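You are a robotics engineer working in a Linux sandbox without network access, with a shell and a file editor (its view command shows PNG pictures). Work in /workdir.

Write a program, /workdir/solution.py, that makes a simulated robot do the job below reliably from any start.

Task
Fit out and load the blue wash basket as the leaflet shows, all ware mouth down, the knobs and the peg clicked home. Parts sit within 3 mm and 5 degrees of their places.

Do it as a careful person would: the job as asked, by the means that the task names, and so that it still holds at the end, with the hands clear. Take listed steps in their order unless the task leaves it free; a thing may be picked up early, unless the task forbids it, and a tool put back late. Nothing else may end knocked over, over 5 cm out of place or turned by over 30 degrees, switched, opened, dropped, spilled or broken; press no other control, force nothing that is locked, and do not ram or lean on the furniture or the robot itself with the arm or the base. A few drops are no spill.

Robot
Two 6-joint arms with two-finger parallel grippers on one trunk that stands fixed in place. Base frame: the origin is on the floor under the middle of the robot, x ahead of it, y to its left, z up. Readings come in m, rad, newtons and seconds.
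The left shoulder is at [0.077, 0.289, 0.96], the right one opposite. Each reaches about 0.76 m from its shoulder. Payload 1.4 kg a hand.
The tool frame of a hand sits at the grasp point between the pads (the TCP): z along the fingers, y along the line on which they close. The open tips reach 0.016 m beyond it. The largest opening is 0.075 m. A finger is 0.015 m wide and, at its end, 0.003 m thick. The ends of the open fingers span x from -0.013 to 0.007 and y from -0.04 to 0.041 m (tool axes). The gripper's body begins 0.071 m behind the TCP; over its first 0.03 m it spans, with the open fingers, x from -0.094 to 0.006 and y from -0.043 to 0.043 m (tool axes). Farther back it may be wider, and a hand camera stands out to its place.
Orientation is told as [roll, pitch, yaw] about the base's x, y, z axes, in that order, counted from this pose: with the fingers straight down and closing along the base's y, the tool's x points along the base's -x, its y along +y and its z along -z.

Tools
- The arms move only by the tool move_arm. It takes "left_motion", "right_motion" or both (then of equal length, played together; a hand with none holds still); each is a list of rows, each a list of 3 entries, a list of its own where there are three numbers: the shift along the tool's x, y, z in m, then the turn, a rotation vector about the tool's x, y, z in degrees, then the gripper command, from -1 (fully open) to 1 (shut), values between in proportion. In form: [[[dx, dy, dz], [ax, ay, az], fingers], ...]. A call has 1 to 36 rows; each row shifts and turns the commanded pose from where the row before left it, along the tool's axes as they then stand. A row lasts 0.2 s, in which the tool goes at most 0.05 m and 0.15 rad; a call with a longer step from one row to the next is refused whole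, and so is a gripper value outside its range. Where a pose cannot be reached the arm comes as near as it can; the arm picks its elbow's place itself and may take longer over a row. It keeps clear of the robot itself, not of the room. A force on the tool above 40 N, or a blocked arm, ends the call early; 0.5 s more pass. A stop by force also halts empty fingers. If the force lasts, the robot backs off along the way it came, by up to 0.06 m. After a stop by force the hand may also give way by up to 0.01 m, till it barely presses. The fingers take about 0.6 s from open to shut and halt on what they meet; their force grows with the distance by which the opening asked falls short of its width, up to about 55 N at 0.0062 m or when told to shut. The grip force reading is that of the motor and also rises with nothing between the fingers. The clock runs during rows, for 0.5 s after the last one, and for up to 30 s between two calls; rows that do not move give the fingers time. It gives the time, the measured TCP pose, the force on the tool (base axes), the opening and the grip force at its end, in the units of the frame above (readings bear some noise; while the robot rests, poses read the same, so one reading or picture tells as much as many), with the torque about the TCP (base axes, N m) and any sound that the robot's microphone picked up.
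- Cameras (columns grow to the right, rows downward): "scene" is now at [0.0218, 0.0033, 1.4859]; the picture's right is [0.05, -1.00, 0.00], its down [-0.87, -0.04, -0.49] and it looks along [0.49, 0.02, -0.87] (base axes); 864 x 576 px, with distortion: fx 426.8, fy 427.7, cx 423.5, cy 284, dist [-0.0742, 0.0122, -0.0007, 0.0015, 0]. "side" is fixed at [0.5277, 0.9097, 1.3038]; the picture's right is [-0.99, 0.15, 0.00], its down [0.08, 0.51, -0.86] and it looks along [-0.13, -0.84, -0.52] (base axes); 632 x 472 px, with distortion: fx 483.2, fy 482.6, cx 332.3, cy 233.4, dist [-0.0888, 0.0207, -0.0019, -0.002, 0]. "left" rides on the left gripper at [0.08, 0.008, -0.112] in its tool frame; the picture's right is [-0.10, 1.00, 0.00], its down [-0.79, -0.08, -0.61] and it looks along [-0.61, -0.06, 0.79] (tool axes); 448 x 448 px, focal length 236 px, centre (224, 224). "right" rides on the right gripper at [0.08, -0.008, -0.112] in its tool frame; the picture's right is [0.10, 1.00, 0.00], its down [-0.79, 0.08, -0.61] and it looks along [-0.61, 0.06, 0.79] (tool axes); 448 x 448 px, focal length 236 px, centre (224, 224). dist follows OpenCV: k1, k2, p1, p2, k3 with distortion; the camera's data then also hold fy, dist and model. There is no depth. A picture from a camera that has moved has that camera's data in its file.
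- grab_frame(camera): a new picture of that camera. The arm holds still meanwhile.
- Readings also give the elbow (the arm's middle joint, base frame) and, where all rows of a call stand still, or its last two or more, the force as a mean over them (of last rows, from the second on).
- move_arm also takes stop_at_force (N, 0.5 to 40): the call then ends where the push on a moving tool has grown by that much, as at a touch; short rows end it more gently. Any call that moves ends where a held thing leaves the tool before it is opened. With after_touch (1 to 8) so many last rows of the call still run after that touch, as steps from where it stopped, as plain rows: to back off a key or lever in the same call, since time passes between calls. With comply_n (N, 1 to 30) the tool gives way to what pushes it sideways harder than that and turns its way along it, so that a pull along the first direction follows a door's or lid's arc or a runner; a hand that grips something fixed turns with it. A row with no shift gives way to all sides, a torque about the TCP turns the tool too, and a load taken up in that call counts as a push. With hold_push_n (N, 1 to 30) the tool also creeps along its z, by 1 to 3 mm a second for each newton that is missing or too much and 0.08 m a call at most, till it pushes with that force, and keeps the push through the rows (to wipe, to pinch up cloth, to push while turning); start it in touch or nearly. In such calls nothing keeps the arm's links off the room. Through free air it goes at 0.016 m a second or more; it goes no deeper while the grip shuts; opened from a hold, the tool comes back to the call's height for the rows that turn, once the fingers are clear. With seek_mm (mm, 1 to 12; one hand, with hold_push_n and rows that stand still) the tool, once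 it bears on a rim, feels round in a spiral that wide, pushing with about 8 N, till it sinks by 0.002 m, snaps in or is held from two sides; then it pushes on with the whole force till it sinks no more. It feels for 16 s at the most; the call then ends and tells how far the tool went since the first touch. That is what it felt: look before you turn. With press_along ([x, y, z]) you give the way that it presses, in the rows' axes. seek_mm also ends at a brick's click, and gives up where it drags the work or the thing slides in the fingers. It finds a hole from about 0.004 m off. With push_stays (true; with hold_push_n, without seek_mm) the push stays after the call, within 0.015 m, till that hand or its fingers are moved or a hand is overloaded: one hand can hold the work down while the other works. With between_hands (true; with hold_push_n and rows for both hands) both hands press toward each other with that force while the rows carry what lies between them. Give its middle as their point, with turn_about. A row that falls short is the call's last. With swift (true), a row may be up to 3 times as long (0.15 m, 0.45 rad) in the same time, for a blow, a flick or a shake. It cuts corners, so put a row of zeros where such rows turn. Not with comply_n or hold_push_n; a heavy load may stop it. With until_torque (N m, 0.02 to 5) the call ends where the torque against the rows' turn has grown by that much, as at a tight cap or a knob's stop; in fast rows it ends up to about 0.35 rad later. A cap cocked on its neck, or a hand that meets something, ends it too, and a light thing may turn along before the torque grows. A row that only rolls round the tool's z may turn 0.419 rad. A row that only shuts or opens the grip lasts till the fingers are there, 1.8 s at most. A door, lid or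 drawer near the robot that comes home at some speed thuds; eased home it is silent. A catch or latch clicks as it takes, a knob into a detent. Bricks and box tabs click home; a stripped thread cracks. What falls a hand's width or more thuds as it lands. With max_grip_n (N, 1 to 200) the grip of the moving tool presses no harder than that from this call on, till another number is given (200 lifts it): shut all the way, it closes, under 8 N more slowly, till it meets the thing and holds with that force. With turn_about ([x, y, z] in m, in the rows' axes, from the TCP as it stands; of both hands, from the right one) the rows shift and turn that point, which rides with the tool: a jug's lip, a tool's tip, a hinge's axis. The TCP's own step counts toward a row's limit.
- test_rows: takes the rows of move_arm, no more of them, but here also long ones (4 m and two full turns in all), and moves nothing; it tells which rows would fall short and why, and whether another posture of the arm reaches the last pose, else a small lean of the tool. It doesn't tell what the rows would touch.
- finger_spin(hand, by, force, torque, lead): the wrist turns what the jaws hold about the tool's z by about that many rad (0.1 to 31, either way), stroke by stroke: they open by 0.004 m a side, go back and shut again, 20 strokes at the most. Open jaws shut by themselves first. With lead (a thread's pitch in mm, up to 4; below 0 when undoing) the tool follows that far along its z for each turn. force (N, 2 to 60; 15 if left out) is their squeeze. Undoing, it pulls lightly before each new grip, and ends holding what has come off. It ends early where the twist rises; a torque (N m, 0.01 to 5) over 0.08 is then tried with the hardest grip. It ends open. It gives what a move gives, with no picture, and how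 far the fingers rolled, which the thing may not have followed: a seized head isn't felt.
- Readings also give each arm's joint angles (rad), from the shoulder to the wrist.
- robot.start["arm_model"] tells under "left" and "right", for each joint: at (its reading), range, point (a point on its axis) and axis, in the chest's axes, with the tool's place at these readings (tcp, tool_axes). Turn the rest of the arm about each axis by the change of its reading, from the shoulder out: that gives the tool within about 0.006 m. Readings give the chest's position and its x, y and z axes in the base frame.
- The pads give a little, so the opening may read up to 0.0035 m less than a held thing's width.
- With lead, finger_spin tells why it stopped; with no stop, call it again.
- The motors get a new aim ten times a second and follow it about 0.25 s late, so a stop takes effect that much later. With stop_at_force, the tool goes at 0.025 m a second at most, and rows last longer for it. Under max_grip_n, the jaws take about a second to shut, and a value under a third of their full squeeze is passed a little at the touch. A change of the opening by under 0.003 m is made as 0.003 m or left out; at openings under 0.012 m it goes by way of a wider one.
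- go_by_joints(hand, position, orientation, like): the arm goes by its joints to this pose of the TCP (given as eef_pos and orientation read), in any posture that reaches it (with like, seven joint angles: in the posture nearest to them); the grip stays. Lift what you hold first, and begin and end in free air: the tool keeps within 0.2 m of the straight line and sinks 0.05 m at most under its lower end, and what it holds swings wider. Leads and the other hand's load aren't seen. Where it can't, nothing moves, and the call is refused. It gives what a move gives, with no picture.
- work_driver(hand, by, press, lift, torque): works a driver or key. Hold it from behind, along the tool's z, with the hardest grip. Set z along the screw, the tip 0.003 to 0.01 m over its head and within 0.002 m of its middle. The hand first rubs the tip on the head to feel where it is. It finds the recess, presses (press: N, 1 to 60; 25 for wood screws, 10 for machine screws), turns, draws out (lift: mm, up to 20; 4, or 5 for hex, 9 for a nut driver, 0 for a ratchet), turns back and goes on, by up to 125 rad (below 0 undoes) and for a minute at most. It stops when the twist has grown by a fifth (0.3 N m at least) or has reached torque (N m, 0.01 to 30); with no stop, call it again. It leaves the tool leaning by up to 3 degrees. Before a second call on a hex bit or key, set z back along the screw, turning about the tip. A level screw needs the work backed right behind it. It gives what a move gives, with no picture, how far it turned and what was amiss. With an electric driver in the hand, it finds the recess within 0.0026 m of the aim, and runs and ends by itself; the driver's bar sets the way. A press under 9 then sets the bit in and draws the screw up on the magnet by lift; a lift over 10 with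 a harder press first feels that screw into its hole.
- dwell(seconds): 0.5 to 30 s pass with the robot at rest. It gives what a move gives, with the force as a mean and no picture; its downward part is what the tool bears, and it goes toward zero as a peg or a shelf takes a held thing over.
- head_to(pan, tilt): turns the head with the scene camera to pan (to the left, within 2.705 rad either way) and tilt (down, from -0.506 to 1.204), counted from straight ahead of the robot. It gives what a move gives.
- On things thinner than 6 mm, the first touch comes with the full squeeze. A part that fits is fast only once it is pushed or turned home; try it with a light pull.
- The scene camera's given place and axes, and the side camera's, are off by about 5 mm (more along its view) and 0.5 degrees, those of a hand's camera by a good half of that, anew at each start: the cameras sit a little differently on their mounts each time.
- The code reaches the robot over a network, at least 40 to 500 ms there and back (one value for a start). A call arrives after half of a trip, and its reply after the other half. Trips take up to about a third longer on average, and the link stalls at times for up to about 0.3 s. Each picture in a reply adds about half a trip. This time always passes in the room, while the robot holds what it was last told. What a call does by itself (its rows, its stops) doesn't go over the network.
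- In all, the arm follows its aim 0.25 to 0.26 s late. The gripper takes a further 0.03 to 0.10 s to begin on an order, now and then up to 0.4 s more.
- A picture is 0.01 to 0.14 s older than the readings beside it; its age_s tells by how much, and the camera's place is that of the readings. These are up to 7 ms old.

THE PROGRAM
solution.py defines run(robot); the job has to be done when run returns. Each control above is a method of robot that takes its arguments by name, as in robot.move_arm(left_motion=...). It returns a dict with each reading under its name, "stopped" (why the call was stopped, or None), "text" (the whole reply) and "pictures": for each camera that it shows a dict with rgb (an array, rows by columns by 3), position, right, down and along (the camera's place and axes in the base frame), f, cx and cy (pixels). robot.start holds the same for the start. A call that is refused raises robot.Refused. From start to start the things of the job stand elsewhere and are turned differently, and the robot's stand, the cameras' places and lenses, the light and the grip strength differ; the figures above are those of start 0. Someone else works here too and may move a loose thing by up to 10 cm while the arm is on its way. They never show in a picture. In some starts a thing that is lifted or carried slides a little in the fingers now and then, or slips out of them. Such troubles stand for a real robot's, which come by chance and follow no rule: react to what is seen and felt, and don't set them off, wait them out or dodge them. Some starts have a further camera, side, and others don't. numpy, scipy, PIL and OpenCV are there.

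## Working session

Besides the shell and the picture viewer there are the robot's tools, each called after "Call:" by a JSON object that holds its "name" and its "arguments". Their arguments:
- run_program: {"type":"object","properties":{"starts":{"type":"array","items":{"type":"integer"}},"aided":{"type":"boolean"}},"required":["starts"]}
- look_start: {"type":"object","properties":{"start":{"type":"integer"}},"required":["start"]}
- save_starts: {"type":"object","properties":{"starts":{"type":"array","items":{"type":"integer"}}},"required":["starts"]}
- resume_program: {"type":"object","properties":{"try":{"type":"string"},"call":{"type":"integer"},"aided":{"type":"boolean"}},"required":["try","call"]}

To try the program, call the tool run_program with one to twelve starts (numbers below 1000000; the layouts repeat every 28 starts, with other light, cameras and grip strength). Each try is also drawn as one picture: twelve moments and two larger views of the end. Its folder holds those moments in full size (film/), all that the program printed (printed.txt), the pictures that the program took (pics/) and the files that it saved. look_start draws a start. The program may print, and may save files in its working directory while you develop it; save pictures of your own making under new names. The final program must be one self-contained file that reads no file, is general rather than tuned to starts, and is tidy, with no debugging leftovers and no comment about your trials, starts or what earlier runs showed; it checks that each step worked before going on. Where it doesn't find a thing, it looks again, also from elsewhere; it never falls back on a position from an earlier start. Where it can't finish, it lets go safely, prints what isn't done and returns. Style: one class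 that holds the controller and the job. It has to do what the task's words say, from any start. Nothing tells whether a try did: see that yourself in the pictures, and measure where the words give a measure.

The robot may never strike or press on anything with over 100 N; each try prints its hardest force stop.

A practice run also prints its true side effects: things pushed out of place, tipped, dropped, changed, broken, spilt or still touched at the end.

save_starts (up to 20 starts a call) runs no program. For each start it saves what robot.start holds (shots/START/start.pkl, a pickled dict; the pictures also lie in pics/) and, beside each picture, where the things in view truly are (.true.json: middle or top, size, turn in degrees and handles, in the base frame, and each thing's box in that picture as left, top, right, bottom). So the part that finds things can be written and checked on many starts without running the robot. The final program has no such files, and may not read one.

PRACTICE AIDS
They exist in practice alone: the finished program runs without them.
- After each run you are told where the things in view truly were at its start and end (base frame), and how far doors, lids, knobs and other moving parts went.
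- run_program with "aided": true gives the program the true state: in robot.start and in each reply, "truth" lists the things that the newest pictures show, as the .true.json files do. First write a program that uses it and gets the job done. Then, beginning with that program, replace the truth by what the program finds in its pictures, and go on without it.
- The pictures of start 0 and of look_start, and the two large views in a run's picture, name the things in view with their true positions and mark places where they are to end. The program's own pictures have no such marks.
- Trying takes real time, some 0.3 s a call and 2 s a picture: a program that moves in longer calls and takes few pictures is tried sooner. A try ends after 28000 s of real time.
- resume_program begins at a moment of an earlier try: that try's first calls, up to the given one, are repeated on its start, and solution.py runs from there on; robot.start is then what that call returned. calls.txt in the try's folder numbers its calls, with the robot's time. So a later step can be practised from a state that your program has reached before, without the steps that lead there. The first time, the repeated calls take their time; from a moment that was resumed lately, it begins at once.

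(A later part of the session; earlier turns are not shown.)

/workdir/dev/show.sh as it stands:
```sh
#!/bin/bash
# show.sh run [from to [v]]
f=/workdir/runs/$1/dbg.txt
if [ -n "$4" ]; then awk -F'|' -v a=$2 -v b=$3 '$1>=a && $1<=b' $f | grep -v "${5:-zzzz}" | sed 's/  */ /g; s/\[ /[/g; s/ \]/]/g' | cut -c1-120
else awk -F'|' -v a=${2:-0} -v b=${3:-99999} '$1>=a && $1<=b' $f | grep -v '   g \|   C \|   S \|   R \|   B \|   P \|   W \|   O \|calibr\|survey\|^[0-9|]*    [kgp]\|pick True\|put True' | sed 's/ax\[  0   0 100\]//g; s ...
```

```bash
cd /workdir; grep -n "def " src/*.py | head -200
```

```text
src/a_geom.py:20:def rx(a):
src/a_geom.py:24:def ry(a):
src/a_geom.py:28:def rz(a):
src/a_geom.py:32:def pose(place=(0, 0, 0), turn=None):
src/a_geom.py:40:def inv(T):
src/a_geom.py:44:def apply(T, points):
src/a_geom.py:48:def shifted(T, by):
src/a_geom.py:52:def to_pose(x):
src/a_geom.py:56:def to_vector(T):
src/a_geom.py:60:def yaw_of(T):
src/a_geom.py:64:def wrap(a, period=2 * np.pi):
src/a_geom.py:68:def unit(v):
src/a_geom.py:72:def tool_axes(yaw, tilt=0.0):
src/a_geom.py:77:def level_path(a, b):
src/a_geom.py:84:def spread_out(points, gap):
src/a_geom.py:100:def links(hand, q):
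src/a_geom.py:113:def forward(hand, q):
src/a_geom.py:117:def joint_path(a, b, step=0.085):
src/a_geom.py:124:def inverse(hand, T):
src/b_shape.py:7:def line_edges(a, b, outward, n):
src/b_shape.py:13:def frame_edges(x0, x1, y0, y1, z, nx, ny, sign=1):
src/b_shape.py:20:def circle(n):
src/b_shape.py:25:def box_corners(b):
src/b_shape.py:29:def round_corners(r, n=40):
src/b_shape.py:33:def shape(colour, boxes=(), rounds=(), hulls=None, edges=()):
src/b_shape.py:41:def surface(form):
src/b_shape.py:48:def hidden(eye, points, solids):
src/b_shape.py:68:def gaps(spheres, solids):
src/b_shape.py:73:def sphere_gaps(spheres, others):
src/b_shape.py:79:def distance(points, solids):
src/c_models.py:15:def finger_hulls(opening):
src/c_models.py:28:def hand_spheres(hand, opening):
src/c_models.py:40:def hand_shape(opening):
src/c_models.py:49:def arm_spheres(hand, q):
src/c_models.py:98:def turned_shape(colour, heights, radii, middle):
src/c_models.py:103:def divider_shape(colour, slots):
src/c_models.py:105:    def plate(corners):
src/c_models.py:127:def grasp(height, tilt, along=0.0, yaw=0.0):
src/c_models.py:132:def grip_tilt(G):
src/c_models.py:137:def make_kind(name, form, grip_at, width, squeeze, entry, places, turn=0.0):
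src/c_models.py:173:def ware_row(y):
src/c_models.py:207:def stroke_point(slope):
src/d_vision.py:12:def make_view(picture):
src/d_vision.py:31:def project(view, T, points):
src/d_vision.py:37:def on_plane(view, pixels, z):
src/d_vision.py:44:def sample(image, pixels, border=cv2.BORDER_REPLICATE):
src/d_vision.py:51:def is_valid(view, pixels):
src/d_vision.py:55:def contrast(view, colour):
src/d_vision.py:63:def changes(view, earlier):
src/d_vision.py:70:def colour_mask(view, colour):
src/d_vision.py:88:def sharp_edges(view, reach):
src/d_vision.py:98:def pattern(view):
src/d_vision.py:103:def fill_hull(image, pixels, value):
src/d_vision.py:108:def without(view, hulls, T, border=1):
src/d_vision.py:117:def without_spheres(view, spheres):
src/d_vision.py:126:def outline(view, hulls, T, spacing=4.0):
src/d_vision.py:151:def edge_normals(view, edges, T):
src/d_vision.py:159:def find_edges(view, image, pixels, normals, reach):
src/d_vision.py:177:def doubt(shift, turn, T=None):
src/d_vision.py:183:def moved_doubt(covariance, T):
src/d_vision.py:190:def fit_edges(view, image, model, T, covariance, reaches, solids=(), prior=None, strong=20.0):
src/e_find.py:2:def visible_edges(view, edges, form):
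src/e_find.py:4:    def model(T):
src/e_find.py:9:def fit_basket(view, T, covariance, solids=(), coarse=False):
src/e_find.py:27:def stray_share(view, T):
src/e_find.py:35:def find_basket(view, like=None, load=()):
src/e_find.py:59:def find_ring(view, T, reach):
src/e_find.py:69:def attitudes(kind, fallen):
src/e_find.py:77:def any_attitudes(kind, like):
src/e_find.py:86:def resting_height(kind, turn):
src/e_find.py:91:def scan(view, kind, turns, support, allowed):
src/e_find.py:125:def fit_part(view, kind, T, covariance, reach, solids=()):
src/e_find.py:146:def colour_share(view, kind, fit):
src/e_find.py:155:def smoothness(view, kind, fit):
src/e_find.py:163:def likeness(view, kind, fit):
src/e_find.py:172:def track_part(view, kind, T, covariance, loose, solids=()):
src/e_find.py:191:def track_grid(view, T, covariance, solids):
src/e_find.py:201:def find_part(view, kind, turns, support, lift, allowed, known, fallen):
src/e_find.py:223:def scan_grid(view, z, allowed):
src/f_control.py:17:    def __init__(self, robot):
src/f_control.py:35:    def read_pose(self, hand):
src/f_control.py:39:    def errors(self, hand, state=None):
src/f_control.py:43:    def modelled_pose(self, hand, q, state=None):
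src/f_control.py:47:    def tool(self, hand):
src/f_control.py:51:    def joints(self, hand, T):
src/f_control.py:57:    def opening(self, hand):
src/f_control.py:60:    def basket(self, state=None):
src/f_control.py:64:    def frame(self, name):
src/f_control.py:68:    def pose_of(self, part):
src/f_control.py:71:    def over_basket(self, point):
src/f_control.py:74:    def set_pose(self, part, T, frame=None):
src/f_control.py:78:    def held(self, hand):
src/f_control.py:81:    def things(self, *but):
src/f_control.py:84:    def loose_things(self, *but):
src/f_control.py:87:    def standing(self, *but):
src/f_control.py:91:    def obstacles(self, *but):
src/f_control.py:94:    def support(self, point):
src/f_control.py:101:    def take_joints(self, hand, q):
src/f_control.py:106:    def take_reply(self, reply):
src/f_control.py:112:    def sync(self, hand):
src/f_control.py:121:    def send(self, hand, commands, **options):
src/f_control.py:148:    def make_way(self, hand):
src/f_control.py:155:    def drive(self, hand, path, rest=1, free=True):
src/f_control.py:177:    def glide(self, hand, T, speed=0.012, **options):
src/f_control.py:188:    def settle(self, hand, T, points, within):
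src/f_control.py:198:    def creep(self, hand, T, point, clear):
src/f_control.py:219:    def push(self, hand, poses, point, forces):
src/f_control.py:230:    def press(self, hand, T, point, forces):
src/f_control.py:233:    def route(self, hand, T):
src/f_control.py:251:    def travel(self, hand, T):
src/f_control.py:271:    def park(self, hand):
src/f_control.py:276:    def set_fingers(self, hand, opening, **options):
src/g_plan.py:3:    def posture_cost(self, hand, T):
src/g_plan.py:14:    def raised(self, hand, T, height, slant=0.8):
src/g_plan.py:23:    def spheres(self, hand, poses, opening, part=None):
src/g_plan.py:34:    def other_arm(self, hand):
src/g_plan.py:38:    def holds(self, hand, part, T, way, slant, leaning=False):
src/g_plan.py:73:    def stroke(self, hand, held):
src/g_plan.py:100:    def meeting(self, hand, part, held, place):
src/g_plan.py:122:    def endings(self, part, place):
src/g_plan.py:138:    def stages(self, part, lying):
src/g_plan.py:168:    def may_lean(self, part, stage):
src/g_plan.py:172:    def plan(self, parts, place):
src/g_plan.py:174:        def table(part, T, slant=0.05, leaning=False, after=None):
src/g_plan.py:179:        def leg(begin, end):
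src/g_plan.py:214:    def stage_at(self, T):
src/h_look.py:3:    def look(self, hand):
src/h_look.py:21:    def watch(self, hand, part):
src/h_look.py:40:    def look_at(self, hand, point, away, yaw=0.0, tilt=0.0, part=None, aside=False):
src/h_look.py:58:        def clear(T):
src/h_look.py:69:    def match_basket(self, view):
src/h_look.py:89:    def sight_basket(self, view):
src/h_look.py:101:        def misfit(state):
src/h_look.py:117:    def sight_part(self, view, part, more_doubt, arm_doubt=NO_DOUBT):
src/h_look.py:145:    def refit_held(self, view, part, tilts, slide=0.002):
src/h_look.py:156:    def scene_views(self):
src/h_look.py:164:    def hand_views(self):
src/h_look.py:170:    def on_table(self, points):
src/h_look.py:176:    def collect(self, view, kind, allowed, fallen=False):
src/h_look.py:178:        def unseen(points):
src/h_look.py:193:    def at_rest(self, part, T):
src/h_look.py:197:    def of_kind(self, kind):
src/h_look.py:200:    def placed(self, *kinds):
src/h_look.py:203:    def survey(self):
src/h_look.py:205:        def in_the_rows(points):
src/h_look.py:223:    def ware_rows(self):
src/h_look.py:234:    def place_trays(self):
src/h_look.py:246:    def locate_holder(self, hand):
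src/h_look.py:252:    def search(self, kind):
src/h_look.py:259:    def find_basket_again(self, hand):
src/h_look.py:271:    def move_basket_estimate(self, B):
src/h_look.py:275:    def calibrate(self, hand):
src/h_look.py:286:    def align_with_head(self, hand):
src/h_look.py:295:    def likeliest_fit(self, part, views):
src/h_look.py:297:        def nearby(points):
src/h_look.py:322:    def examine(self, part):
src/h_look.py:351:    def neighbours(self, part, within):
src/i_job.py:3:    def basket_room(self, poses):
src/i_job.py:9:    def basket_spot(self, turns, wish):
src/i_job.py:17:    def basket_route(self, goal):
src/i_job.py:27:    def drag_basket(self, hand, route):
src/i_job.py:58:    def arrange_basket(self):
src/i_job.py:67:    def basket_near(self, T, shift, degrees):
src/i_job.py:73:    def relax(self, hand):
src/i_job.py:78:    def back_off(self, hand, height=HOVER):
src/i_job.py:83:    def approach(self, move):
src/i_job.py:106:    def grip(self, move):
src/i_job.py:127:    def close_on(self, hand, part, G, width):
src/i_job.py:137:    def check_hold(self, hand, view=None):
src/i_job.py:151:    def observe(self, move):
src/i_job.py:164:    def goal(self, move, height, aside=(0, 0)):
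src/i_job.py:168:    def offsets(self, move):
src/i_job.py:173:    def line_up(self, move, height, within, aside=(0, 0)):
src/i_job.py:176:    def way_to_hold(self, move, T, staging):
src/i_job.py:180:    def let_down(self, move, start, end, aside=(0, 0)):
src/i_job.py:186:    def carry(self, move, height):
src/i_job.py:202:    def swing_peg(self, move):
src/i_job.py:233:    def hand_over(self, move):
src/i_job.py:256:    def lower_ware(self, move):
src/i_job.py:274:    def thread(self, move):
src/i_job.py:296:    def take_home(self, move):
src/i_job.py:317:    def lift(self, move):
src/i_job.py:332:    def put(self, move):
src/i_job.py:344:    def set_aside(self, move):
src/i_job.py:358:    def put_down(self, hand):
src/i_job.py:366:    def let_go(self, move):
src/i_job.py:372:    def check_place(self, part, place, hand):
src/i_job.py:399:    def open_places(self, kind):
src/i_job.py:404:    def next_move(self, kind):
src/i_job.py:413:    def take_stock(self, kind):
src/i_job.py:423:    def fit_one(self, kind):
src/i_job.py:445:    def do_step(self, kind):
src/i_job.py:453:    def inspect(self):
src/i_job.py:459:    def prepare(self):
src/i_job.py:469:    def work(self):
src/i_job.py:472:    def run(self):
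src/i_job.py:486:def run(robot):
```

```bash
cd /workdir; cat src/i_job.py
```

```text
    # ------------------------------------------------------------ bringing the basket within reach

    def basket_room(self, poses):
        """For each pose of the basket, its gap from the trays and, less room for fingers, from the loose parts."""
        points = np.vstack([apply(B, BASKET_FOOT) for B in poses])
        room = np.minimum(distance(points, self.trays), distance(points + 0.008 * UP, self.loose_things()) - 0.012)
        return room.reshape(len(poses), -1).min(1)

    def basket_spot(self, turns, wish):
        """The place nearest to the wished one where the basket has room in each of those turns."""
        tray = self.trays[0][1][:3, 3]
        spots = [np.array([x, y, TABLE]) for x in np.arange(max(tray[0] - 0.127, 0.4), tray[0] - 0.01, 0.01)
                 for y in np.arange(tray[1] + 0.24, tray[1] + 0.37, 0.005)]
        room = np.min([self.basket_room([pose(spot, rz(turn)) for spot in spots]) for turn in turns], axis=0)
        return spots[np.argmin(np.linalg.norm((spots - wish)[:, :2], axis=1) - 12 * np.minimum(room, 0.009))]

    def basket_route(self, goal):
        """Poses that lead the basket to the goal, by way of a place with room to turn if it needs one."""
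        B = self.basket()
        route = level_path(B, goal)
        if self.basket_room(route).min() < min(0.004, self.basket_room([B, goal]).min() - 0.001):
            spot = self.basket_spot([yaw_of(T) for T in route[::2]], (B + goal)[:3, 3] / 2)
            stops = [B, pose(spot, B[:3, :3]), pose(spot, goal[:3, :3]), goal]
            route = [T for a, b in zip(stops, stops[1:]) for T in level_path(a, b)]
        return route

    def drag_basket(self, hand, route):
        """Takes the basket by the wall that leads farthest along the route, and slides it that far."""
        B, choices = self.basket(), []
        others = self.bounds + self.fixtures + self.things(*[part for part in self.parts if part.frame == "basket"])
        for G, opening in BASKET_GRASPS:
            if self.raised(hand, B @ G, HOVER, 0) is None or self.posture_cost(hand, B @ G) > 3:
                continue
            costs = np.array([self.posture_cost(hand, T @ G) for T in route])
            costs[gaps(self.spheres(hand, [T @ G for T in route], opening), others) < 0.01] = np.inf
            n = np.argmax(np.r_[costs, np.inf] > 3)
            if n and gaps(self.spheres(hand, [B @ G], opening), self.obstacles())[0] > 0.003:
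                choices.append((n - 0.3 * costs[:n].mean() + 1.5 * G[2, 0] - 20 * G[2, 3], n, G, opening))
        if not choices:
            return False
        _, n, G, opening = max(choices, key=lambda choice: choice[0])
        self.set_fingers(hand, opening)
        if not self.travel(hand, shifted(B @ G, HOVER * UP)) or not self.sight_basket(self.look(hand)):
            return self.find_basket_again(hand)
        if np.linalg.norm((self.basket() - B)[:3, 3]) > 0.01:
            return True
        self.glide(hand, shifted(self.basket() @ G, 0.025 * UP))
        if self.glide(hand, self.basket() @ G):
            self.set_fingers(hand, 0, max_grip_n=45)
            self.drive(hand, [self.joints(hand, shifted(T @ G, 0.001 * UP)) for T in route[:n]], free=False)
            self.move_basket_estimate(self.tool(hand) @ inv(G))
            self.relax(hand)
            self.set_fingers(hand, opening)
        self.back_off(hand)
        return (self.sight_basket(self.look_at(hand, self.basket()[:3, 3] + 0.02 * UP, 0.25))
                or self.find_basket_again(hand))

    def arrange_basket(self):
        """Slides the basket to where both hands reach all of it, its socket toward the robot."""
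        goal = pose(self.basket_spot([-np.pi / 2], np.array([0.25, 0, TABLE])), rz(-np.pi / 2))
        for _ in range(7):
            if self.basket_near(goal, 0.012, 6) or not any(
                    self.drag_basket(hand, self.basket_route(goal)) for hand in SIDE if self.arms[hand].looks):
                break
        self.arranged = self.basket()

    def basket_near(self, T, shift, degrees):
        off = to_vector(inv(T) @ self.basket())
        return np.linalg.norm(off[:2]) < shift and abs(off[5]) < rad(degrees)

    # ------------------------------------------------------------ picking and placing

    def relax(self, hand):
        """Takes the push off whatever the hand bears on."""
        arm = self.arms[hand]
        self.send(hand, [forward(hand, arm.q + arm.lag.mean(0))] * 2)

    def back_off(self, hand, height=HOVER):
        top = self.raised(hand, self.tool(hand), height)
        if top is None or not self.glide(hand, top, free=False):
            self.send(hand, [shifted(self.read_pose(hand), height * share * UP) for share in (0.3, 0.6, 1, 1)])

    def approach(self, move):
        """Brings the open hand over the part and measures it from there. Tells whether it lies as planned."""
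        hand, part, planned = move.hand, move.part, self.pose_of(move.part)
        for attempt in range(3):
            before = self.pose_of(part)
            top = self.raised(hand, before @ move.grip, HOVER)
            if top is None or not (self.glide if attempt else self.travel)(hand, top):
                return False
            view = self.look(hand)
            if part.frame == "basket" and not self.sight_basket(view):
                self.find_basket_again(hand)
                return False
            if not self.sight_part(view, part, doubt([0.002, 0.002, 0.0012], [0.003, 0.003, 0.01], before)):
                part.examined = False
                return False
            if np.linalg.norm((self.pose_of(part) - before)[:3, 3]) < 0.005:
                break
        error = (self.pose_of(part) - planned)[:3, 3] * [1, 1, 0]
        if np.linalg.norm(error) < 0.015 and len(part.tried) == 1:
            for other in self.neighbours(part, 0.25):
                other.T = shifted(other.T, 0.7 * error)
        return np.linalg.norm(error) < 0.02

    def grip(self, move):
        """Closes the hand on the part. Tells whether it holds it."""
        hand, part, opening = move.hand, move.part, move.width + move.part.kind.leeway + 0.002
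        self.set_fingers(hand, opening)
        if not self.approach(move):
            return False
        move.origin, move.clicks = self.pose_of(part), self.clicks
        goal = move.origin @ move.grip
        above = shifted(goal, 0.022 * unit(UP - goal[2, 1] * goal[:3, 1]))
        reached = (self.settle(hand, above, PAD[None], 0.0012) and self.reply[hand + "_wrist_force"][2] < 5
                   and self.glide(hand, goal, 0.008))
        if reached and abs((self.tool(hand) - goal)[2, 3]) > 0.003:
            reached = self.glide(hand, goal, 0.008, free=False) and (self.tool(hand) - goal)[2, 3] < 0.007
        if reached and self.close_on(hand, part, move.grip, move.width):
            return True
        self.set_fingers(hand, opening)
        self.glide(hand, above, free=False)
        self.back_off(hand, 0.03)
        part.examined, part.upset = False, True
        return False

    def close_on(self, hand, part, G, width):
        """Shuts the fingers. If they halt at about that width, the part is theirs, in the grasp G."""
        self.set_fingers(hand, 0, max_grip_n=part.kind.squeeze)
        if not max(0.0014, width - 0.008) < self.opening(hand) < width + 0.005:
            return False
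        self.set_pose(part, self.pose_of(part), hand)
        part.T[1, 3], part.width = inv(G)[1, 3], self.opening(hand)
        part.covariance = part.covariance + doubt([0.001, 0.0007, 0.001], 0.03 if part.kind.round else 0.004, part.T)
        return True

    def check_hold(self, hand, view=None):
        """Measures how the part sits in the fingers, given a view. If it is gone, it is to be looked for below."""
        part = self.held(hand)
        if self.opening(hand) > max(0.0014, part.width - (0.012 if part.kind in WARE else 0.006)):
            seen = not view or self.sight_part(view, part, doubt(0.0003, 0.008 if part.kind.round else 0.002, part.T))
            if not seen and part.kind in (*WARE, KNOB):
                self.refit_held(view, part, np.arange(180, -180, -12), 0.007)
                part.fallen = part.fallen or self.pose_of(part)[2, 2] < 0.8
            return True
        self.set_pose(part, self.at_rest(part, self.pose_of(part)))
        part.examined, part.upset = False, True
        self.set_fingers(hand, 0.03)
        return False

    def observe(self, move):
        """Measures the part in the hand and the basket, by the hand's own camera and from aside by the other's."""
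        hand, part = move.hand, move.part
        view = self.look(hand)
        if not self.check_hold(hand, view):
            return False
        if move.target.frame == "table":
            return True
        sighted = part.kind is not GRID and self.sight_basket(view)
        second = self.watch(OTHER[hand], part)
        return second and self.sight_part(second, part, doubt([0.0008, 0.0002, 0.001], [0.002, 0.012, 0.002], part.T),
                                          LOOK_NOISE if sighted else doubt(0.003, 0.01)) or sighted

    def goal(self, move, height, aside=(0, 0)):
        """The tool's pose that holds the part so high above its target."""
        return shifted(self.pose_of(move.target) @ move.spin @ inv(move.part.T), [*aside, height])

    def offsets(self, move):
        """How far the feet of the held part are from where they are to rest."""
        feet = move.part.kind.feet
        return apply(self.pose_of(move.part), feet) - apply(self.pose_of(move.target) @ move.spin, feet)

    def line_up(self, move, height, within, aside=(0, 0)):
        return self.settle(move.hand, self.goal(move, height, aside), apply(move.part.T, move.part.kind.feet), within)

    def way_to_hold(self, move, T, staging):
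        return self.holds(move.hand, move.part, T, (inv(move.part.T), move.width), 0.3,
                          staging and self.may_lean(move.part, T))

    def let_down(self, move, start, end, aside=(0, 0)):
        """Lowers the held part along its target's plumb line, with care from the height start to the height end."""
        foot = apply(move.part.T, move.part.kind.feet).mean(0)
        return (self.glide(move.hand, self.goal(move, start, aside), 0.004, free=False)
                and self.creep(move.hand, self.goal(move, end, aside), foot, start - end - 0.005))

    def carry(self, move, height):
        """Brings the held part over its target, and again if it or the basket is then seen to have shifted."""
        hand, part, target = move.hand, move.part, move.target
        for _ in range(3):
            cost, move.spin = self.way_to_hold(move, self.pose_of(target), target.place is None)
            if cost > BLOCKED + 18 or not self.travel(hand, self.goal(move, height)):
                return False
            before = self.goal(move, height)
            if self.observe(move):
                change = to_vector(inv(before) @ self.goal(move, height))
                if np.linalg.norm(change[:3]) < 0.012 and np.linalg.norm(change[3:]) < rad(5):
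                    return True
            elif not (self.held(hand) and self.find_basket_again(hand)):
                return False
        return False

    def swing_peg(self, move):
        """Turns the peg in a light grip, by its pin against the holder, till it points along the fingers."""
        hand, part, deeper, gain = move.hand, move.part, -0.002, 0
        for _ in range(7):
            tilt = grip_tilt(inv(part.T))
            if PUSH_TILTS[0] < tilt < PUSH_TILTS[1]:
                return True
            if gain < 5:
                self.locate_holder(hand)
                deeper = min(deeper + 0.002, 0.002)
            path = self.stroke(hand, part.T)[1]
            if path is None:
                return False
            path, way = [shifted(T, -deeper * UP) for T in path], unit((path[1] - path[0])[:3, 3])
            if not (self.travel(hand, shifted(path[0], 0.03 * UP)) and self.settle(hand, path[0], PAD[None], 0.002)):
                return False
            self.set_fingers(hand, 0, max_grip_n=1)
            self.push(hand, path[1:], part.T[:3, 3], np.outer(np.minimum(0.5 * np.arange(len(path)), 1.3), way))
            for force in (2.0, 2.7, 3.4):
                if (path[-1] - self.tool(hand))[:3, 3] @ way < 0.0015:
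                    break
                self.push(hand, path[-1:], part.T[:3, 3], [force * way])
            self.glide(hand, shifted(path[-1], 0.03 * UP - 0.01 * way), 0.007, free=False)
            self.set_fingers(hand, 0, max_grip_n=PEG.squeeze)
            view = self.look(hand)
            self.refit_held(view, part, np.arange(tilt + 4, max(-10, tilt - 80), -8))
            if not self.check_hold(hand, view):
                return False
            gain = tilt - grip_tilt(inv(part.T))
        return False

    def hand_over(self, move):
        """Passes a divider that is held by its edges to the other hand, which takes it by its faces."""
        giver, taker, part = move.hand, OTHER[move.hand], move.part
        _, T, G = self.meeting(giver, part, part.T, move.target.place)
        if T is None:
            return False
        self.set_fingers(taker, 0.032)
        if not (self.travel(giver, T @ inv(part.T)) and self.check_hold(giver, self.look(giver))
                and self.travel(taker, self.pose_of(part) @ G @ pose(-0.11 * UP))):
            return False
        for back in (0.06, 0.03):
            reached = self.glide(taker, self.pose_of(part) @ G @ pose(-back * UP))
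            self.sight_part(self.look(taker), part, NO_DOUBT, doubt(0.004, 0.02))
        taken = reached and self.glide(taker, self.pose_of(part) @ G, 0.008) and self.close_on(taker, part, G, 0.003)
        if taken:
            move.hand, move.grip, move.width = taker, G, 0.003
            part.covariance = doubt([0.003, 0.0003, 0.003], [0.005, 0.04, 0.005], part.T)
        idle = OTHER[move.hand]
        self.set_fingers(idle, 0.056)
        self.glide(idle, self.tool(idle) @ pose(-0.07 * UP), free=False)
        self.park(idle)
        return self.check_hold(move.hand) and taken

    def lower_ware(self, move):
        """Lets a cup down into its cell and sets it on the middle of it."""
        hand, entry = move.hand, move.part.kind.entry
        if not (self.line_up(move, entry + 0.004, 0.0025)
                and self.glide(hand, self.goal(move, 0.014), 0.008, free=False)
                and self.check_hold(hand) and self.offsets(move)[0, 2] < 0.022):
            return False
        self.sight_basket(self.look(hand))
        for _ in range(3):
            self.let_down(move, 0.008, 0)
            off = self.offsets(move)[0]
            if np.linalg.norm(off[:2]) < 0.0013 and off[2] < 0.005:
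                break
            self.glide(hand, self.goal(move, 0.015), free=False)
        else:
            self.let_down(move, 0.008, 0)
        return True

    def thread(self, move):
        """Feels the part into its guides, into its socket or onto its studs, and takes it home."""
        hand, kind, jams = move.hand, move.part.kind, 0
        for attempt, aside in enumerate(POKES):
            if not (self.line_up(move, kind.entry + 0.012, 0.002, aside) and (attempt % 3 or self.observe(move))
                    and self.let_down(move, kind.entry + 0.007, kind.entry - 0.005, aside)):
                return False
            if self.offsets(move)[:, 2].max() > kind.entry - 0.004:
                self.press(hand, self.tool(hand), apply(move.part.T, kind.feet).mean(0), [1, 2, 3, 3])
            if not self.observe(move):
                return False
            off = self.offsets(move)
            depth, astray = kind.entry - off[:, 2].max(), np.abs(off[:, :2]).max()
            if depth > 0.0028 and astray < 0.0035 or kind is PEG and depth > 0.0006 and astray < 0.002:
                if self.take_home(move):
                    return True
                jams += kind in PUSH_FITS
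            self.glide(hand, self.goal(move, kind.entry + 0.013, aside), free=False)
            if jams == 3:
                break
        return False

    def take_home(self, move):
        """Lets a threaded part down to its seat. A peg or knob is pushed till it clicks.

        A divider slides the last of its way by itself, should the fingers come down on one that crosses it.
        """
        hand, part, force = move.hand, move.part, 0
        if part.kind not in PUSH_FITS:
            self.glide(hand, self.goal(move, -0.006), 0.006, free=False)
            self.relax(hand)
            return self.offsets(move)[:, 2].max() < (0.016 if part.kind is UPPER else 0.007)
        seat = shifted(self.tool(hand), -self.offsets(move)[0, 2] * UP)
        for most in (22, 29, 36):
            if self.clicks > move.clicks or self.reply[hand + "_wrist_force"][2] > 32 or self.reply["stopped"]:
                break
            self.press(hand, seat, part.T[:3, 3], np.linspace(force, most, 7)[1:])
            force = most
        self.press(hand, self.tool(hand), part.T[:3, 3], [force / 2, 3])
        self.relax(hand)
        part.clicked = self.clicks > move.clicks
        return part.clicked

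    def lift(self, move):
        """Draws the held part up, a leaning divider set upright first. If it is caught, it is put back and let go."""
        hand, part, start = move.hand, move.part, self.tool(move.hand)
        if part.width < 0.01 and abs(start[2, 1]) > 0.08:
            foot = apply(self.pose_of(part), part.kind.feet).mean(0)
            roll = to_pose([0, 0, 0, *np.arcsin(start[2, 1]) * unit(np.cross(UP, start[:3, 1]))])
            self.glide(hand, shifted(roll @ shifted(start, -foot), foot + 0.002 * UP), 0.008, free=False)
        height = self.tool(hand)[2, 3] + HOVER
        self.back_off(hand)
        caught = self.tool(hand)[2, 3] < height - 0.009 and self.reply[hand + "_wrist_force"][2] < -3
        if caught and self.check_hold(hand):
            self.glide(hand, start, 0.008, free=False)
            self.let_go(move)
        return self.held(hand) and self.check_hold(hand, self.look(hand))

    def put(self, move):
        """Lifts the held part, carries it to its target and seats it there."""
        kind, seating = move.part.kind, move.target.place is not None
        if not (self.lift(move)
                and (not seating or kind is not PEG or self.swing_peg(move))
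                and (not seating or kind not in DIVIDERS or move.width < 0.01 or self.hand_over(move))
                and self.carry(move, 0.016 + (kind.entry if move.target.frame == "basket" else 0.008))):
            return False
        if kind in WARE and move.target.frame == "basket":
            return self.lower_ware(move)
        return self.thread(move) if seating else self.let_down(move, 0.007, -0.002)

    def set_aside(self, move):
        """Sets the held part down at a free place, or where it was taken from, when it cannot go to its target."""
        part = move.part
        stages = self.stages(part, False) + (self.stages(part, True) if part.kind is PEG or part.fallen else [])
        places = [(self.way_to_hold(move, T, True)[0] + 6 * (part.kind in WARE and T[2, 2] < 0.8), T)
                  for T in stages + [move.origin]]
        for cost, T in sorted(places, key=lambda place: place[0])[:3]:
            move.target = self.stage_at(T)
            if self.check_hold(move.hand) and cost < BLOCKED and self.put(move):
                self.let_go(move)
            if not self.held(move.hand):
                return
        self.put_down(move.hand)

    def put_down(self, hand):
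        """Lowers the held part onto whatever is under it, and lets it go."""
        part = self.held(hand)
        points, solids = apply(self.pose_of(part), part.kind.surface), self.obstacles(part)
        drop = next(d for d in count(0, 0.002) if distance(points - d * UP, solids).min() < 0.002)
        self.glide(hand, shifted(self.tool(hand), -drop * UP), free=False)
        self.let_go(Record(hand=hand, part=part, width=part.width))

    def let_go(self, move):
        self.set_pose(move.part, self.pose_of(move.part))
        self.set_fingers(move.hand, move.width + move.part.kind.leeway)
        self.back_off(move.hand)
        move.part.examined = False

    def check_place(self, part, place, hand):
        """Measures where a part has come to rest in the basket, and tells whether that is its place."""
        kind, sightings = part.kind, 0
        wanted = min((place @ spin for spin in kind.spins), key=lambda T: np.linalg.norm(T - part.T))
        if kind in WARE:
            part.T, part.covariance = pose([*part.T[:2, 3], place[2, 3]]), doubt([0.002, 0.002, 0.0003], 0.008)
        else:
            part.T = shifted(wanted, (part.T - place)[2, 3] * UP * (kind.round and not part.clicked))
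            part.covariance = doubt([0.0002 if kind in DIVIDERS else 0.001, 0.0006, 0.003], [0.008, 0.03, 0.005])
        for yaw in () if part.clicked else (-35, 35, 0):
            view = self.look_at(hand, self.pose_of(part)[:3, 3], 0.2 if kind.round else 0.28, yaw,
                                0 if kind in WARE else 20, part)
            if self.sight_basket(view):
                sightings += self.sight_part(view, part, NO_DOUBT)
            else:
                self.find_basket_again(hand)
            if sightings == 2 or sightings and kind in WARE and np.linalg.norm((part.T - place)[:2, 3]) < 0.001:
                break
        off = apply(part.T, kind.feet) - apply(wanted, kind.feet)
        allowed = min(0.0016 + 0.00025 * len(part.tried), 0.0026) if kind in WARE else 0.003
        part.examined = part.clicked or sightings > 0
        seated = np.linalg.norm(off[:, :2], axis=1).max() < allowed and off[:, 2].max() < 0.005
        part.place = place if part.clicked or sightings and seated and kind not in PUSH_FITS else None
        return part.place is not None

    # ------------------------------------------------------------ the job

    def open_places(self, kind):
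        """The empty places for that kind, the farthest from the right hand first."""
        places = [T for T in kind.places if not any(part.place is T for part in self.parts)]
        return sorted(places, key=lambda T: -np.linalg.norm((self.basket() @ T)[:2, 3] - [0.06, -0.3]))

    def next_move(self, kind):
        """The move that goes toward filling an open place, first of all with a part that is in the basket."""
        loose = [part for part in self.of_kind(kind) if part.place is None and part.examined]
        loose, places = [part for part in loose if part.frame == "basket"] or loose, self.open_places(kind)
        for part, place in product(loose, places):
            if np.linalg.norm((self.pose_of(part) - self.basket() @ place)[:2, 3]) < 0.025:
                return self.plan([part], place)
        return self.plan(loose, places[0]) if loose else None

    def take_stock(self, kind):
        """Settles how each part lies that is in doubt, and looks for those of that kind that are missed."""
        for _ in range(4):
            for part in sorted(self.parts, key=lambda part: not part.upset):
                if not part.examined:
                    self.examine(part)
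            if len(self.of_kind(kind)) == len(kind.places):
                break
            self.search(kind)

    def fit_one(self, kind):
        """One move toward filling the next open place of that kind. Tells whether it is worth going on."""
        self.take_stock(kind)
        if not self.basket_near(self.arranged, 0.03, 12):
            self.arrange_basket()
        move = self.next_move(kind)
        if move is None:
            return False
        move.part.tried.append(move.way)
        if not self.grip(move):
            return True
        move.part.stagings += move.target.place is None
        off = self.offsets(move)[0]
        threaded = kind in PUSH_FITS and np.linalg.norm(off[:2]) < 0.004 and off[2] < kind.entry - 0.002
        if threaded and move.target.place is not None and self.take_home(move) or self.put(move):
            self.let_go(move)
            if move.target.place is not None:
                self.check_place(move.part, move.target.place, move.hand)
        elif self.held(move.hand):
            self.set_aside(move)
        return True

    def do_step(self, kind):
        if kind is SAUCE_POT and self.open_places(kind):
            self.earlier = next(self.scene_views())
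        for _ in range(3 * len(kind.places) + 8):
            if not self.open_places(kind) or self.basket_misses > 2 or not self.fit_one(kind):
                break
        return not self.open_places(kind)

    def inspect(self):
        """Checks all the ware once more before the grid covers it, and puts right what has shifted."""
        for part in self.placed(*WARE):
            self.check_place(part, part.place, "right")
        return all(self.do_step(kind) for kind in WARE)

    def prepare(self):
        if not (self.survey() and self.calibrate("left")):
            return False
        self.align_with_head("left")
        self.arrange_basket()
        if not self.calibrate("right"):
            return False
        self.locate_holder("right")
        return True

    def work(self):
        return self.prepare() and all((kind is not GRID or self.inspect()) and self.do_step(kind) for kind in STEPS)

    def run(self):
        try:
            self.work()
        except (self.robot.Refused, np.linalg.LinAlgError) as error:
            print("Stopped early:", error)
        for hand in sorted(SIDE, key=lambda hand: not self.held(hand)):
            if self.held(hand):
                self.put_down(hand)
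            self.park(hand)
        for kind in STEPS:
            if self.open_places(kind):
                print(f"Not done: {len(self.open_places(kind))} x {kind.name}")


def run(robot):
    BasketLoader(robot).run()
```

```bash
cd /workdir; cat dev/v.sh; W=200 dev/v.sh 039_start376 0 420 NOTHING | head -150
```

```text
#!/bin/bash
# v.sh run from to [exclude]
/workdir/dev/show.sh $1 $2 $3 v "${4:-   g }" | sed 's/^\([0-9]*\)|[0-9]*/\1/; s/True/T/; s/ ax\[0 0 100\]//g; s/ divider//' | cut -c1-${W:-95}
1 g sync left T [0.1 0.2 0.][0. 0. 0.]
3 g sync right T [0. 0. 0.][0. 0. 0.]
6 survey T [481 135 740] 115 17
6 grid [664 496 761]
6 knob [363 -89 750]
6 knob [364 -143 750]
6 peg [411 -198 757] ax[0 1 -100]
8 B l T 0.74 0.64 n907 [3. -2.4 -0.6][4.2 -0.7 -2.]
10 B l T 0.80 0.68 n951 [0.8 -1. 0.7][-0.1 -0.1 -0.1]
12 B l T 0.72 0.65 n836 [0.6 -0.1 -0.2][0.1 -0.1 -0.1]
14 B l T 0.77 0.69 n940 [0.3 -0.2 0.7][0. -0.1 0.1]
16 B l T 0.60 0.47 n620 [-0.4 0.7 -1.6][-0.1 0.2 -0.]
16 calibrate left T [0.9 -0.6 0.8 0.7 3.9 -1.7] [6.9 -9.7 -1.5] [0.5 2.7 -0.3]
22 B l T 0.70 0.59 n374 [-1.1 -0. -2.1][0. 0.2 -0.]
23 g T [-0.6 0.7 0.5][0.1 -0. -0.1] z65.6 [-0.5 0.3 0.]
24 g T [0.3 0.4 0.2][0.1 0.1 -0.1] z40.2 [-0.4 -0.3 1.5]
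30 g T [0.1 0.1 -0.6][0.1 0.1 -0.] z89.3 [0.5 0. -0.6]
32 B l T 0.78 0.69 n892 [-3.7 2.3 0.2][0.1 -0.2 -0.1]
32 drag T 45 [461 115 740] -99 goal [440 97 740]
34 B l T 0.77 0.63 n541 [-1.7 -0.6 0.2][0. -0.1 0.1]
35 g T [-2. 0.3 -3.8][0. 0.4 -0.1] z62.7 [-1.6 0.2 0.5]
36 g T [-0.9 0.1 -2.7][0. 0.4 -0.1] z38.8 [0.4 -0.1 -0.4]
41 g T [-0.5 0.3 -2.7][0.1 0.3 -0.] z83.6 [0.4 0.3 -0.5]
43 B l T 0.74 0.65 n847 [-1.5 0.2 -0.4][0.1 -0.1 -0.1]
43 drag T 3 [439 101 740] -90 goal [440 97 740]
46 B r T 0.77 0.63 n870 [-4.1 7.4 5.3][4. -2.1 -0.5]
48 B r T 0.74 0.59 n771 [0.6 -0.8 0.2][0.2 -0.2 0.]
50 B r T 0.75 0.61 n847 [-0.3 0.7 -1.2][-0. 0.3 -0.1]
52 B r T 0.77 0.64 n857 [-0.2 0.2 -0.3][-0.2 -0. 0.]
54 B r T 0.73 0.60 n761 [0.2 -0.9 0.2][-0. -0. -0.1]
54 calibrate right T [-0.6 0. -0. -4.4 -1.2 0.1] [-16.9 -4.7 1.1] [3.9 -0.5 -2.]
56 holder [9. -2. 0.]
60 P r sauce table T 0.90 n31 [0.2 -0.8 -0.][-0. 0. 0.]
60 P r sauce table T 0.83 n92 [0.8 -0.2 -0.6][-0. 0. -0.1]
60 examine knob T [363 -92 750] t9
64 P r tasti table T 0.97 n51 [0.4 -2.3 -0.1][-0. 0. -0.]
64 P r tasti table T 0.96 n96 [0.6 0.6 -0.3][-0. -0. -0.2]
64 P r knob table T 0.89 n68 [-0.1 -1.1 0.][0. -0. 0.]
64 P r knob table T 0.88 n53 [0.3 0.9 0.][0. 0. 0.]
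64 examine knob T [361 -146 752] ax[-98 -10 19] t9
68 P r tasti table T 0.95 n84 [1.7 -4.1 -0.][-0.1 0. -0.1]
68 P r tasti table T 0.97 n125 [0.3 0.5 -0.3][-0.1 -0. 0.1]
68 P r tasti table T 0.98 n56 [-0.1 -2.3 -0.][-0. -0. -0.]
68 P r tasti table T 0.91 n54 [0.2 0.2 -0.1][-0. -0. -0.1]
68 P r knob table T 0.84 n76 [-0.6 -2.4 0.][0. 0. -0.]
68 P r knob table T 0.96 n61 [0.6 0.6 0.][0. 0. 0.]
68 P r knob table T 0.83 n46 [0.4 -1.8 0.1][-0.9 0.2 1.]
68 P r knob table T 0.71 n36 [-0.2 0.5 -0.1][0.1 -1.4 0.4]
68 examine peg T [415 -201 756] ax[-8 100 0] t10
68 PLAN peg [415 -201 756] ax[-8 100 0] right tilt 75 w20 -> place [328 102 794] t2
71 P r peg table T 0.94 n66 [-1.2 -0. -0.2][-0.3 -0.1 -0.1]
72 g T [-1.2 -1. -2.2][0.1 0.3 0.2] z47.7 [-0.9 -0.8 1.4]
73 g T [-1.6 -1. -1.1][-0.1 0.5 0.1] z48.8 [-0.7 0.8 0.3]
74 g T [2.4 1.8 1.6][0.3 -0.4 -0.1] z51.5 [-0.3 1. -0.2]
75 g T [3.3 1.7 2.4][0.2 -0.6 0.2] z52.3 [0.6 -0.1 0.]
76 g T [-0.1 0.1 -0.][-0.1 -0.1 -0.2] z27.8 [0.7 0.3 1.]
77 pick T open 19.7 F 38
78 g T [-1.6 -1.2 0.1][-0.1 0.2 -0.1] z76.7 [1. 0.7 -0.6]
79 P r peg right T 0.95 n49 [-0.3 1.3 -0.4][-1.3 -0.5 -0.1]
81 holder [0. 0. 0.]
83 g T [-2.7 -0.3 -2.7][-0.1 1. -0.1] z37.5 [-0.4 0.1 0.5]
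84 g T [-1.7 0. -0.5][-0. 0.2 0.1] z39.7 [1.2 0.1 -1.1]
87 g T [0.6 0.2 0.8][0. -0.1 0.2] z73.3 [-0.6 1.1 0.1]
89 swung 72 [-2.5 0.3 11.2]
89 P r peg right T 0.93 n45 [0.3 -0.1 -0.1][0.4 0.5 -0.2]
91 holder [-1. 0. 0.]
93 g T [-1.7 -0.1 -1.][0. 0.7 0.1] z37.6 [0. -0.5 0.6]
98 g T [0.5 -0.6 1.7][0.1 -0.1 -0.] z72.0 [-0.1 0. 0.1]
100 swung -1 [-2.5 0. 11.3]
100 P r peg right T 0.86 n47 [-0.4 -0.1 0.1][0. 0.1 0.1]
100 put False
101 g T [0.3 0. 0.3][0. -0.1 -0.] z122.5 [0.7 -0.5 -0.8]
102 P r peg right T 0.67 n48 [-0.4 -0. -0.1][-0. 0.5 0.]
104 P r peg right T 0.78 n39 [-0.1 -0.2 0.3][-0.5 0.3 -0.]
104 B r T 0.76 0.62 n708 [0.4 -0.1 0.2][-0. -0. 0.]
107 W l T 0.37 0.64 n322
107 P l peg right T 0.80 n33 [-0.2 0.3 -0.9][-0.3 0.4 0.1]
107 O T [[3.0, 4.8, 43.1]]
108 g T [-1. -0.3 -1.][-0. 0. -0.1] z47.8 [0.7 0.4 0.9]
113 C T 5 [0.1 -0.5 0.9] yaw -0.3 [-3.2 -1.8 1.1]
113 put T
115 g T [-1.5 -1.8 -3.9][-0.4 0.4 0.] z87.0 [-0.1 0. -0.6]
115 set_aside T
118 B l T 0.62 0.59 n453 [0.9 1.8 -0.5][0.2 -0.1 0.1]
120 B l T 0.69 0.58 n570 [-0. -2. 0.9][-0.1 -0. 0.1]
120 examine peg T [417 28 760] ax[-84 -54 0] t23
120 PLAN peg [417 28 760] ax[-84 -54 0] right tilt nan w31 -> stage [414 67 758] ax[-86 50 0] t6
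124 B r T 0.74 0.62 n648 [-2. 1.8 -0.1][0.2 -0.1 0.2]
124 P r peg basket T 0.79 n48 [0.2 -1. -0.4][-1.1 -0.1 -0.4]
125 g T [-1.2 0.5 -2.5][0.2 0.2 0.1] z47.9 [-1.1 -1.5 0.4]
126 g T [-0.9 0.4 -2.4][0. 0.2 0.1] z48.0 [-1.4 0.3 -0.1]
127 g T [2.6 3. 3.][0.8 -0.6 0.] z31.4 [-1.2 0.6 1.6]
128 pick T open 30.9 F 39
129 g T [3.1 1.7 4.2][0.3 -0.2 -0.1] z81.0 [1. 1.7 -0.2]
130 P r peg right T 0.80 n39 [0.4 1.5 1.4][1.9 -1.1 1.9]
130 put False
131 g T [-4.1 -5.5 -7.8][-1.4 1.1 -0.2] z122.9 [0.7 -0.4 -0.6]
132 P r peg right T 0.80 n39 [0.3 -0.1 0.5][1.5 -0. 0.7]
134 P r peg right T 0.91 n44 [-0.3 0.1 0.8][-1.1 -0.1 -0.1]
134 B r T 0.72 0.73 n501 [1.2 -4.8 0.4][0.1 0.1 -0.7]
136 W l T 0.35 0.49 n236
136 P l peg right T 0.61 n6 [-0. 0.1 -0.6][-0.2 -0.2 0.]
136 O T [[-4.3, -7.4, 23.9]]
137 g T [0.6 0.4 -0.6][0. -0.4 0.2] z28.9 [0.2 0. -1.1]
143 C T 6 [0. 0.6 5.9] yaw 0.0 [1.6 -0.1 2.7]
143 put T
145 g T [-0.2 0. -4.4][-0.1 0.3 0.] z71.5 [0.8 0.4 -0.6]
145 set_aside T
148 B l T 0.11 0.59 n90 [1.5 -2.5 0.2][0. -0. 0.2]
150 B l T 0.66 0.56 n534 [-1.1 5.2 0.5][0. 0.1 0.1]
150 examine peg T [416 139 761] ax[88 47 4] t8
150 PLAN peg [416 139 761] ax[88 47 4] left tilt nan w31 -> stage [415 68 758] ax[-87 50 0] t9
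153 B l T 0.73 0.83 n637 [1.3 1. -0.5][-0.2 -0.2 0.2]
153 P l peg basket T 0.88 n61 [1.2 0.5 -0.8][0.5 -0. -0.]
154 g T [-0.3 0.3 -0.3][-0.4 0.1 0.2] z50.5 [0.8 -0.3 0.4]
155 g T [-1.1 -0.7 0.3][-0.1 0.2 -0.3] z29.1 [0.7 -0.1 0.4]
156 pick T open 30.3 F 39
157 g T [-1.3 0.9 -2.][0.3 0.4 -0.1] z74.8 [0.2 -0.7 -0.3]
158 P l peg left T 0.85 n43 [0.1 0.4 0.4][-1.1 -0.3 0.2]
160 P l peg left T 0.86 n42 [0.1 -0.1 0.2][-0.1 -0.6 0.2]
160 B l T 0.68 0.66 n526 [-0.7 -0.2 0.5][-0. 0.1 0.]
163 W r T 0.44 0.50 n297
163 P r peg left T 0.76 n19 [0.1 -0.1 -1.3][0. -0.2 -0.]
163 O T [[-0.7, 0.5, 28.8]]
164 g T [1.8 -0. 0.8][0. -0.6 0.1] z32.6 [0.1 -0.6 0.4]
171 C T 7 [1. 0.4 3.8] yaw -0.0 [0.6 0.7 2.5]
171 put T
173 g T [-2.4 0.7 -2.2][0.1 0.6 0.] z72.3 [0.4 0.1 -0.6]
177 B l T 0.69 0.60 n542 [-0.3 1.4 -0.1][0.2 -0. -0.1]
179 B l T 0.70 0.58 n664 [-1.2 -0.6 0.6][-0.1 0.1 0.]
179 examine peg T [416 68 760] ax[-84 54 4] t8
179 PLAN peg [416 68 760] ax[-84 54 4] right tilt 90 w20 -> place [329 102 794] t2
184 B r T 0.76 0.63 n777 [1.9 -0. 0.4][0.1 -0.1 -0.]
184 P r peg basket T 0.80 n57 [0.4 -0.3 -1.][0.6 -1. -0.1]
185 g T [0.1 -0.1 0.4][-0.1 -0.2 0.2] z53.3 [-0.6 -0.1 0.6]
186 g T [0.2 -0.2 -0.6][-0.2 0.1 -0.2] z30.4 [-1.7 -1.2 0.7]
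187 pick T open 19.7 F 38
188 g T [-1.9 -1.7 -6.4][-0.7 0.7 0.] z74.5 [-0.5 -0.3 -0.7]
189 P r peg right T 0.85 n49 [-0.1 0.1 -1.1][-0.5 -2.9 0.6]
189 lift T roll -9 held
192 holder [-1. 0. 0.]
194 g T [-2.1 -0.4 -2.8][-0.2 0.2 -0.1] z35.7 [-0.4 -1.2 0.9]
195 g T [-2. 0. -1.3][-0.1 0.5 0.1] z37.3 [-0.1 0. -0.3]
196 g T [-0.9 -0.2 -0.8][-0.1 0.3 0.1] z37.8 [-0.2 0.4 -0.8]
200 g T [-1.1 0.7 -0.8][0.5 -0.2 0.1] z73.6 [0.3 0.6 -1.8]
202 swung 39 [-1.7 0.2 13.3]
202 P r peg right T 0.97 n52 [0.1 0.1 -0.][0.9 0.1 0.1]
204 g T [1. 0.9 0.2][0.1 -0.1 0.] z48.0 [-0.5 -0.8 0.5]
207 STOP stopped in row 7 (right hand): the held thing left the tool; the commanded pose is now the measured one
207 g False [-0.9 -1. -0.1][0.1 0.3 -0.1] z79.1 [1.1 -1.4 -0.8]
```

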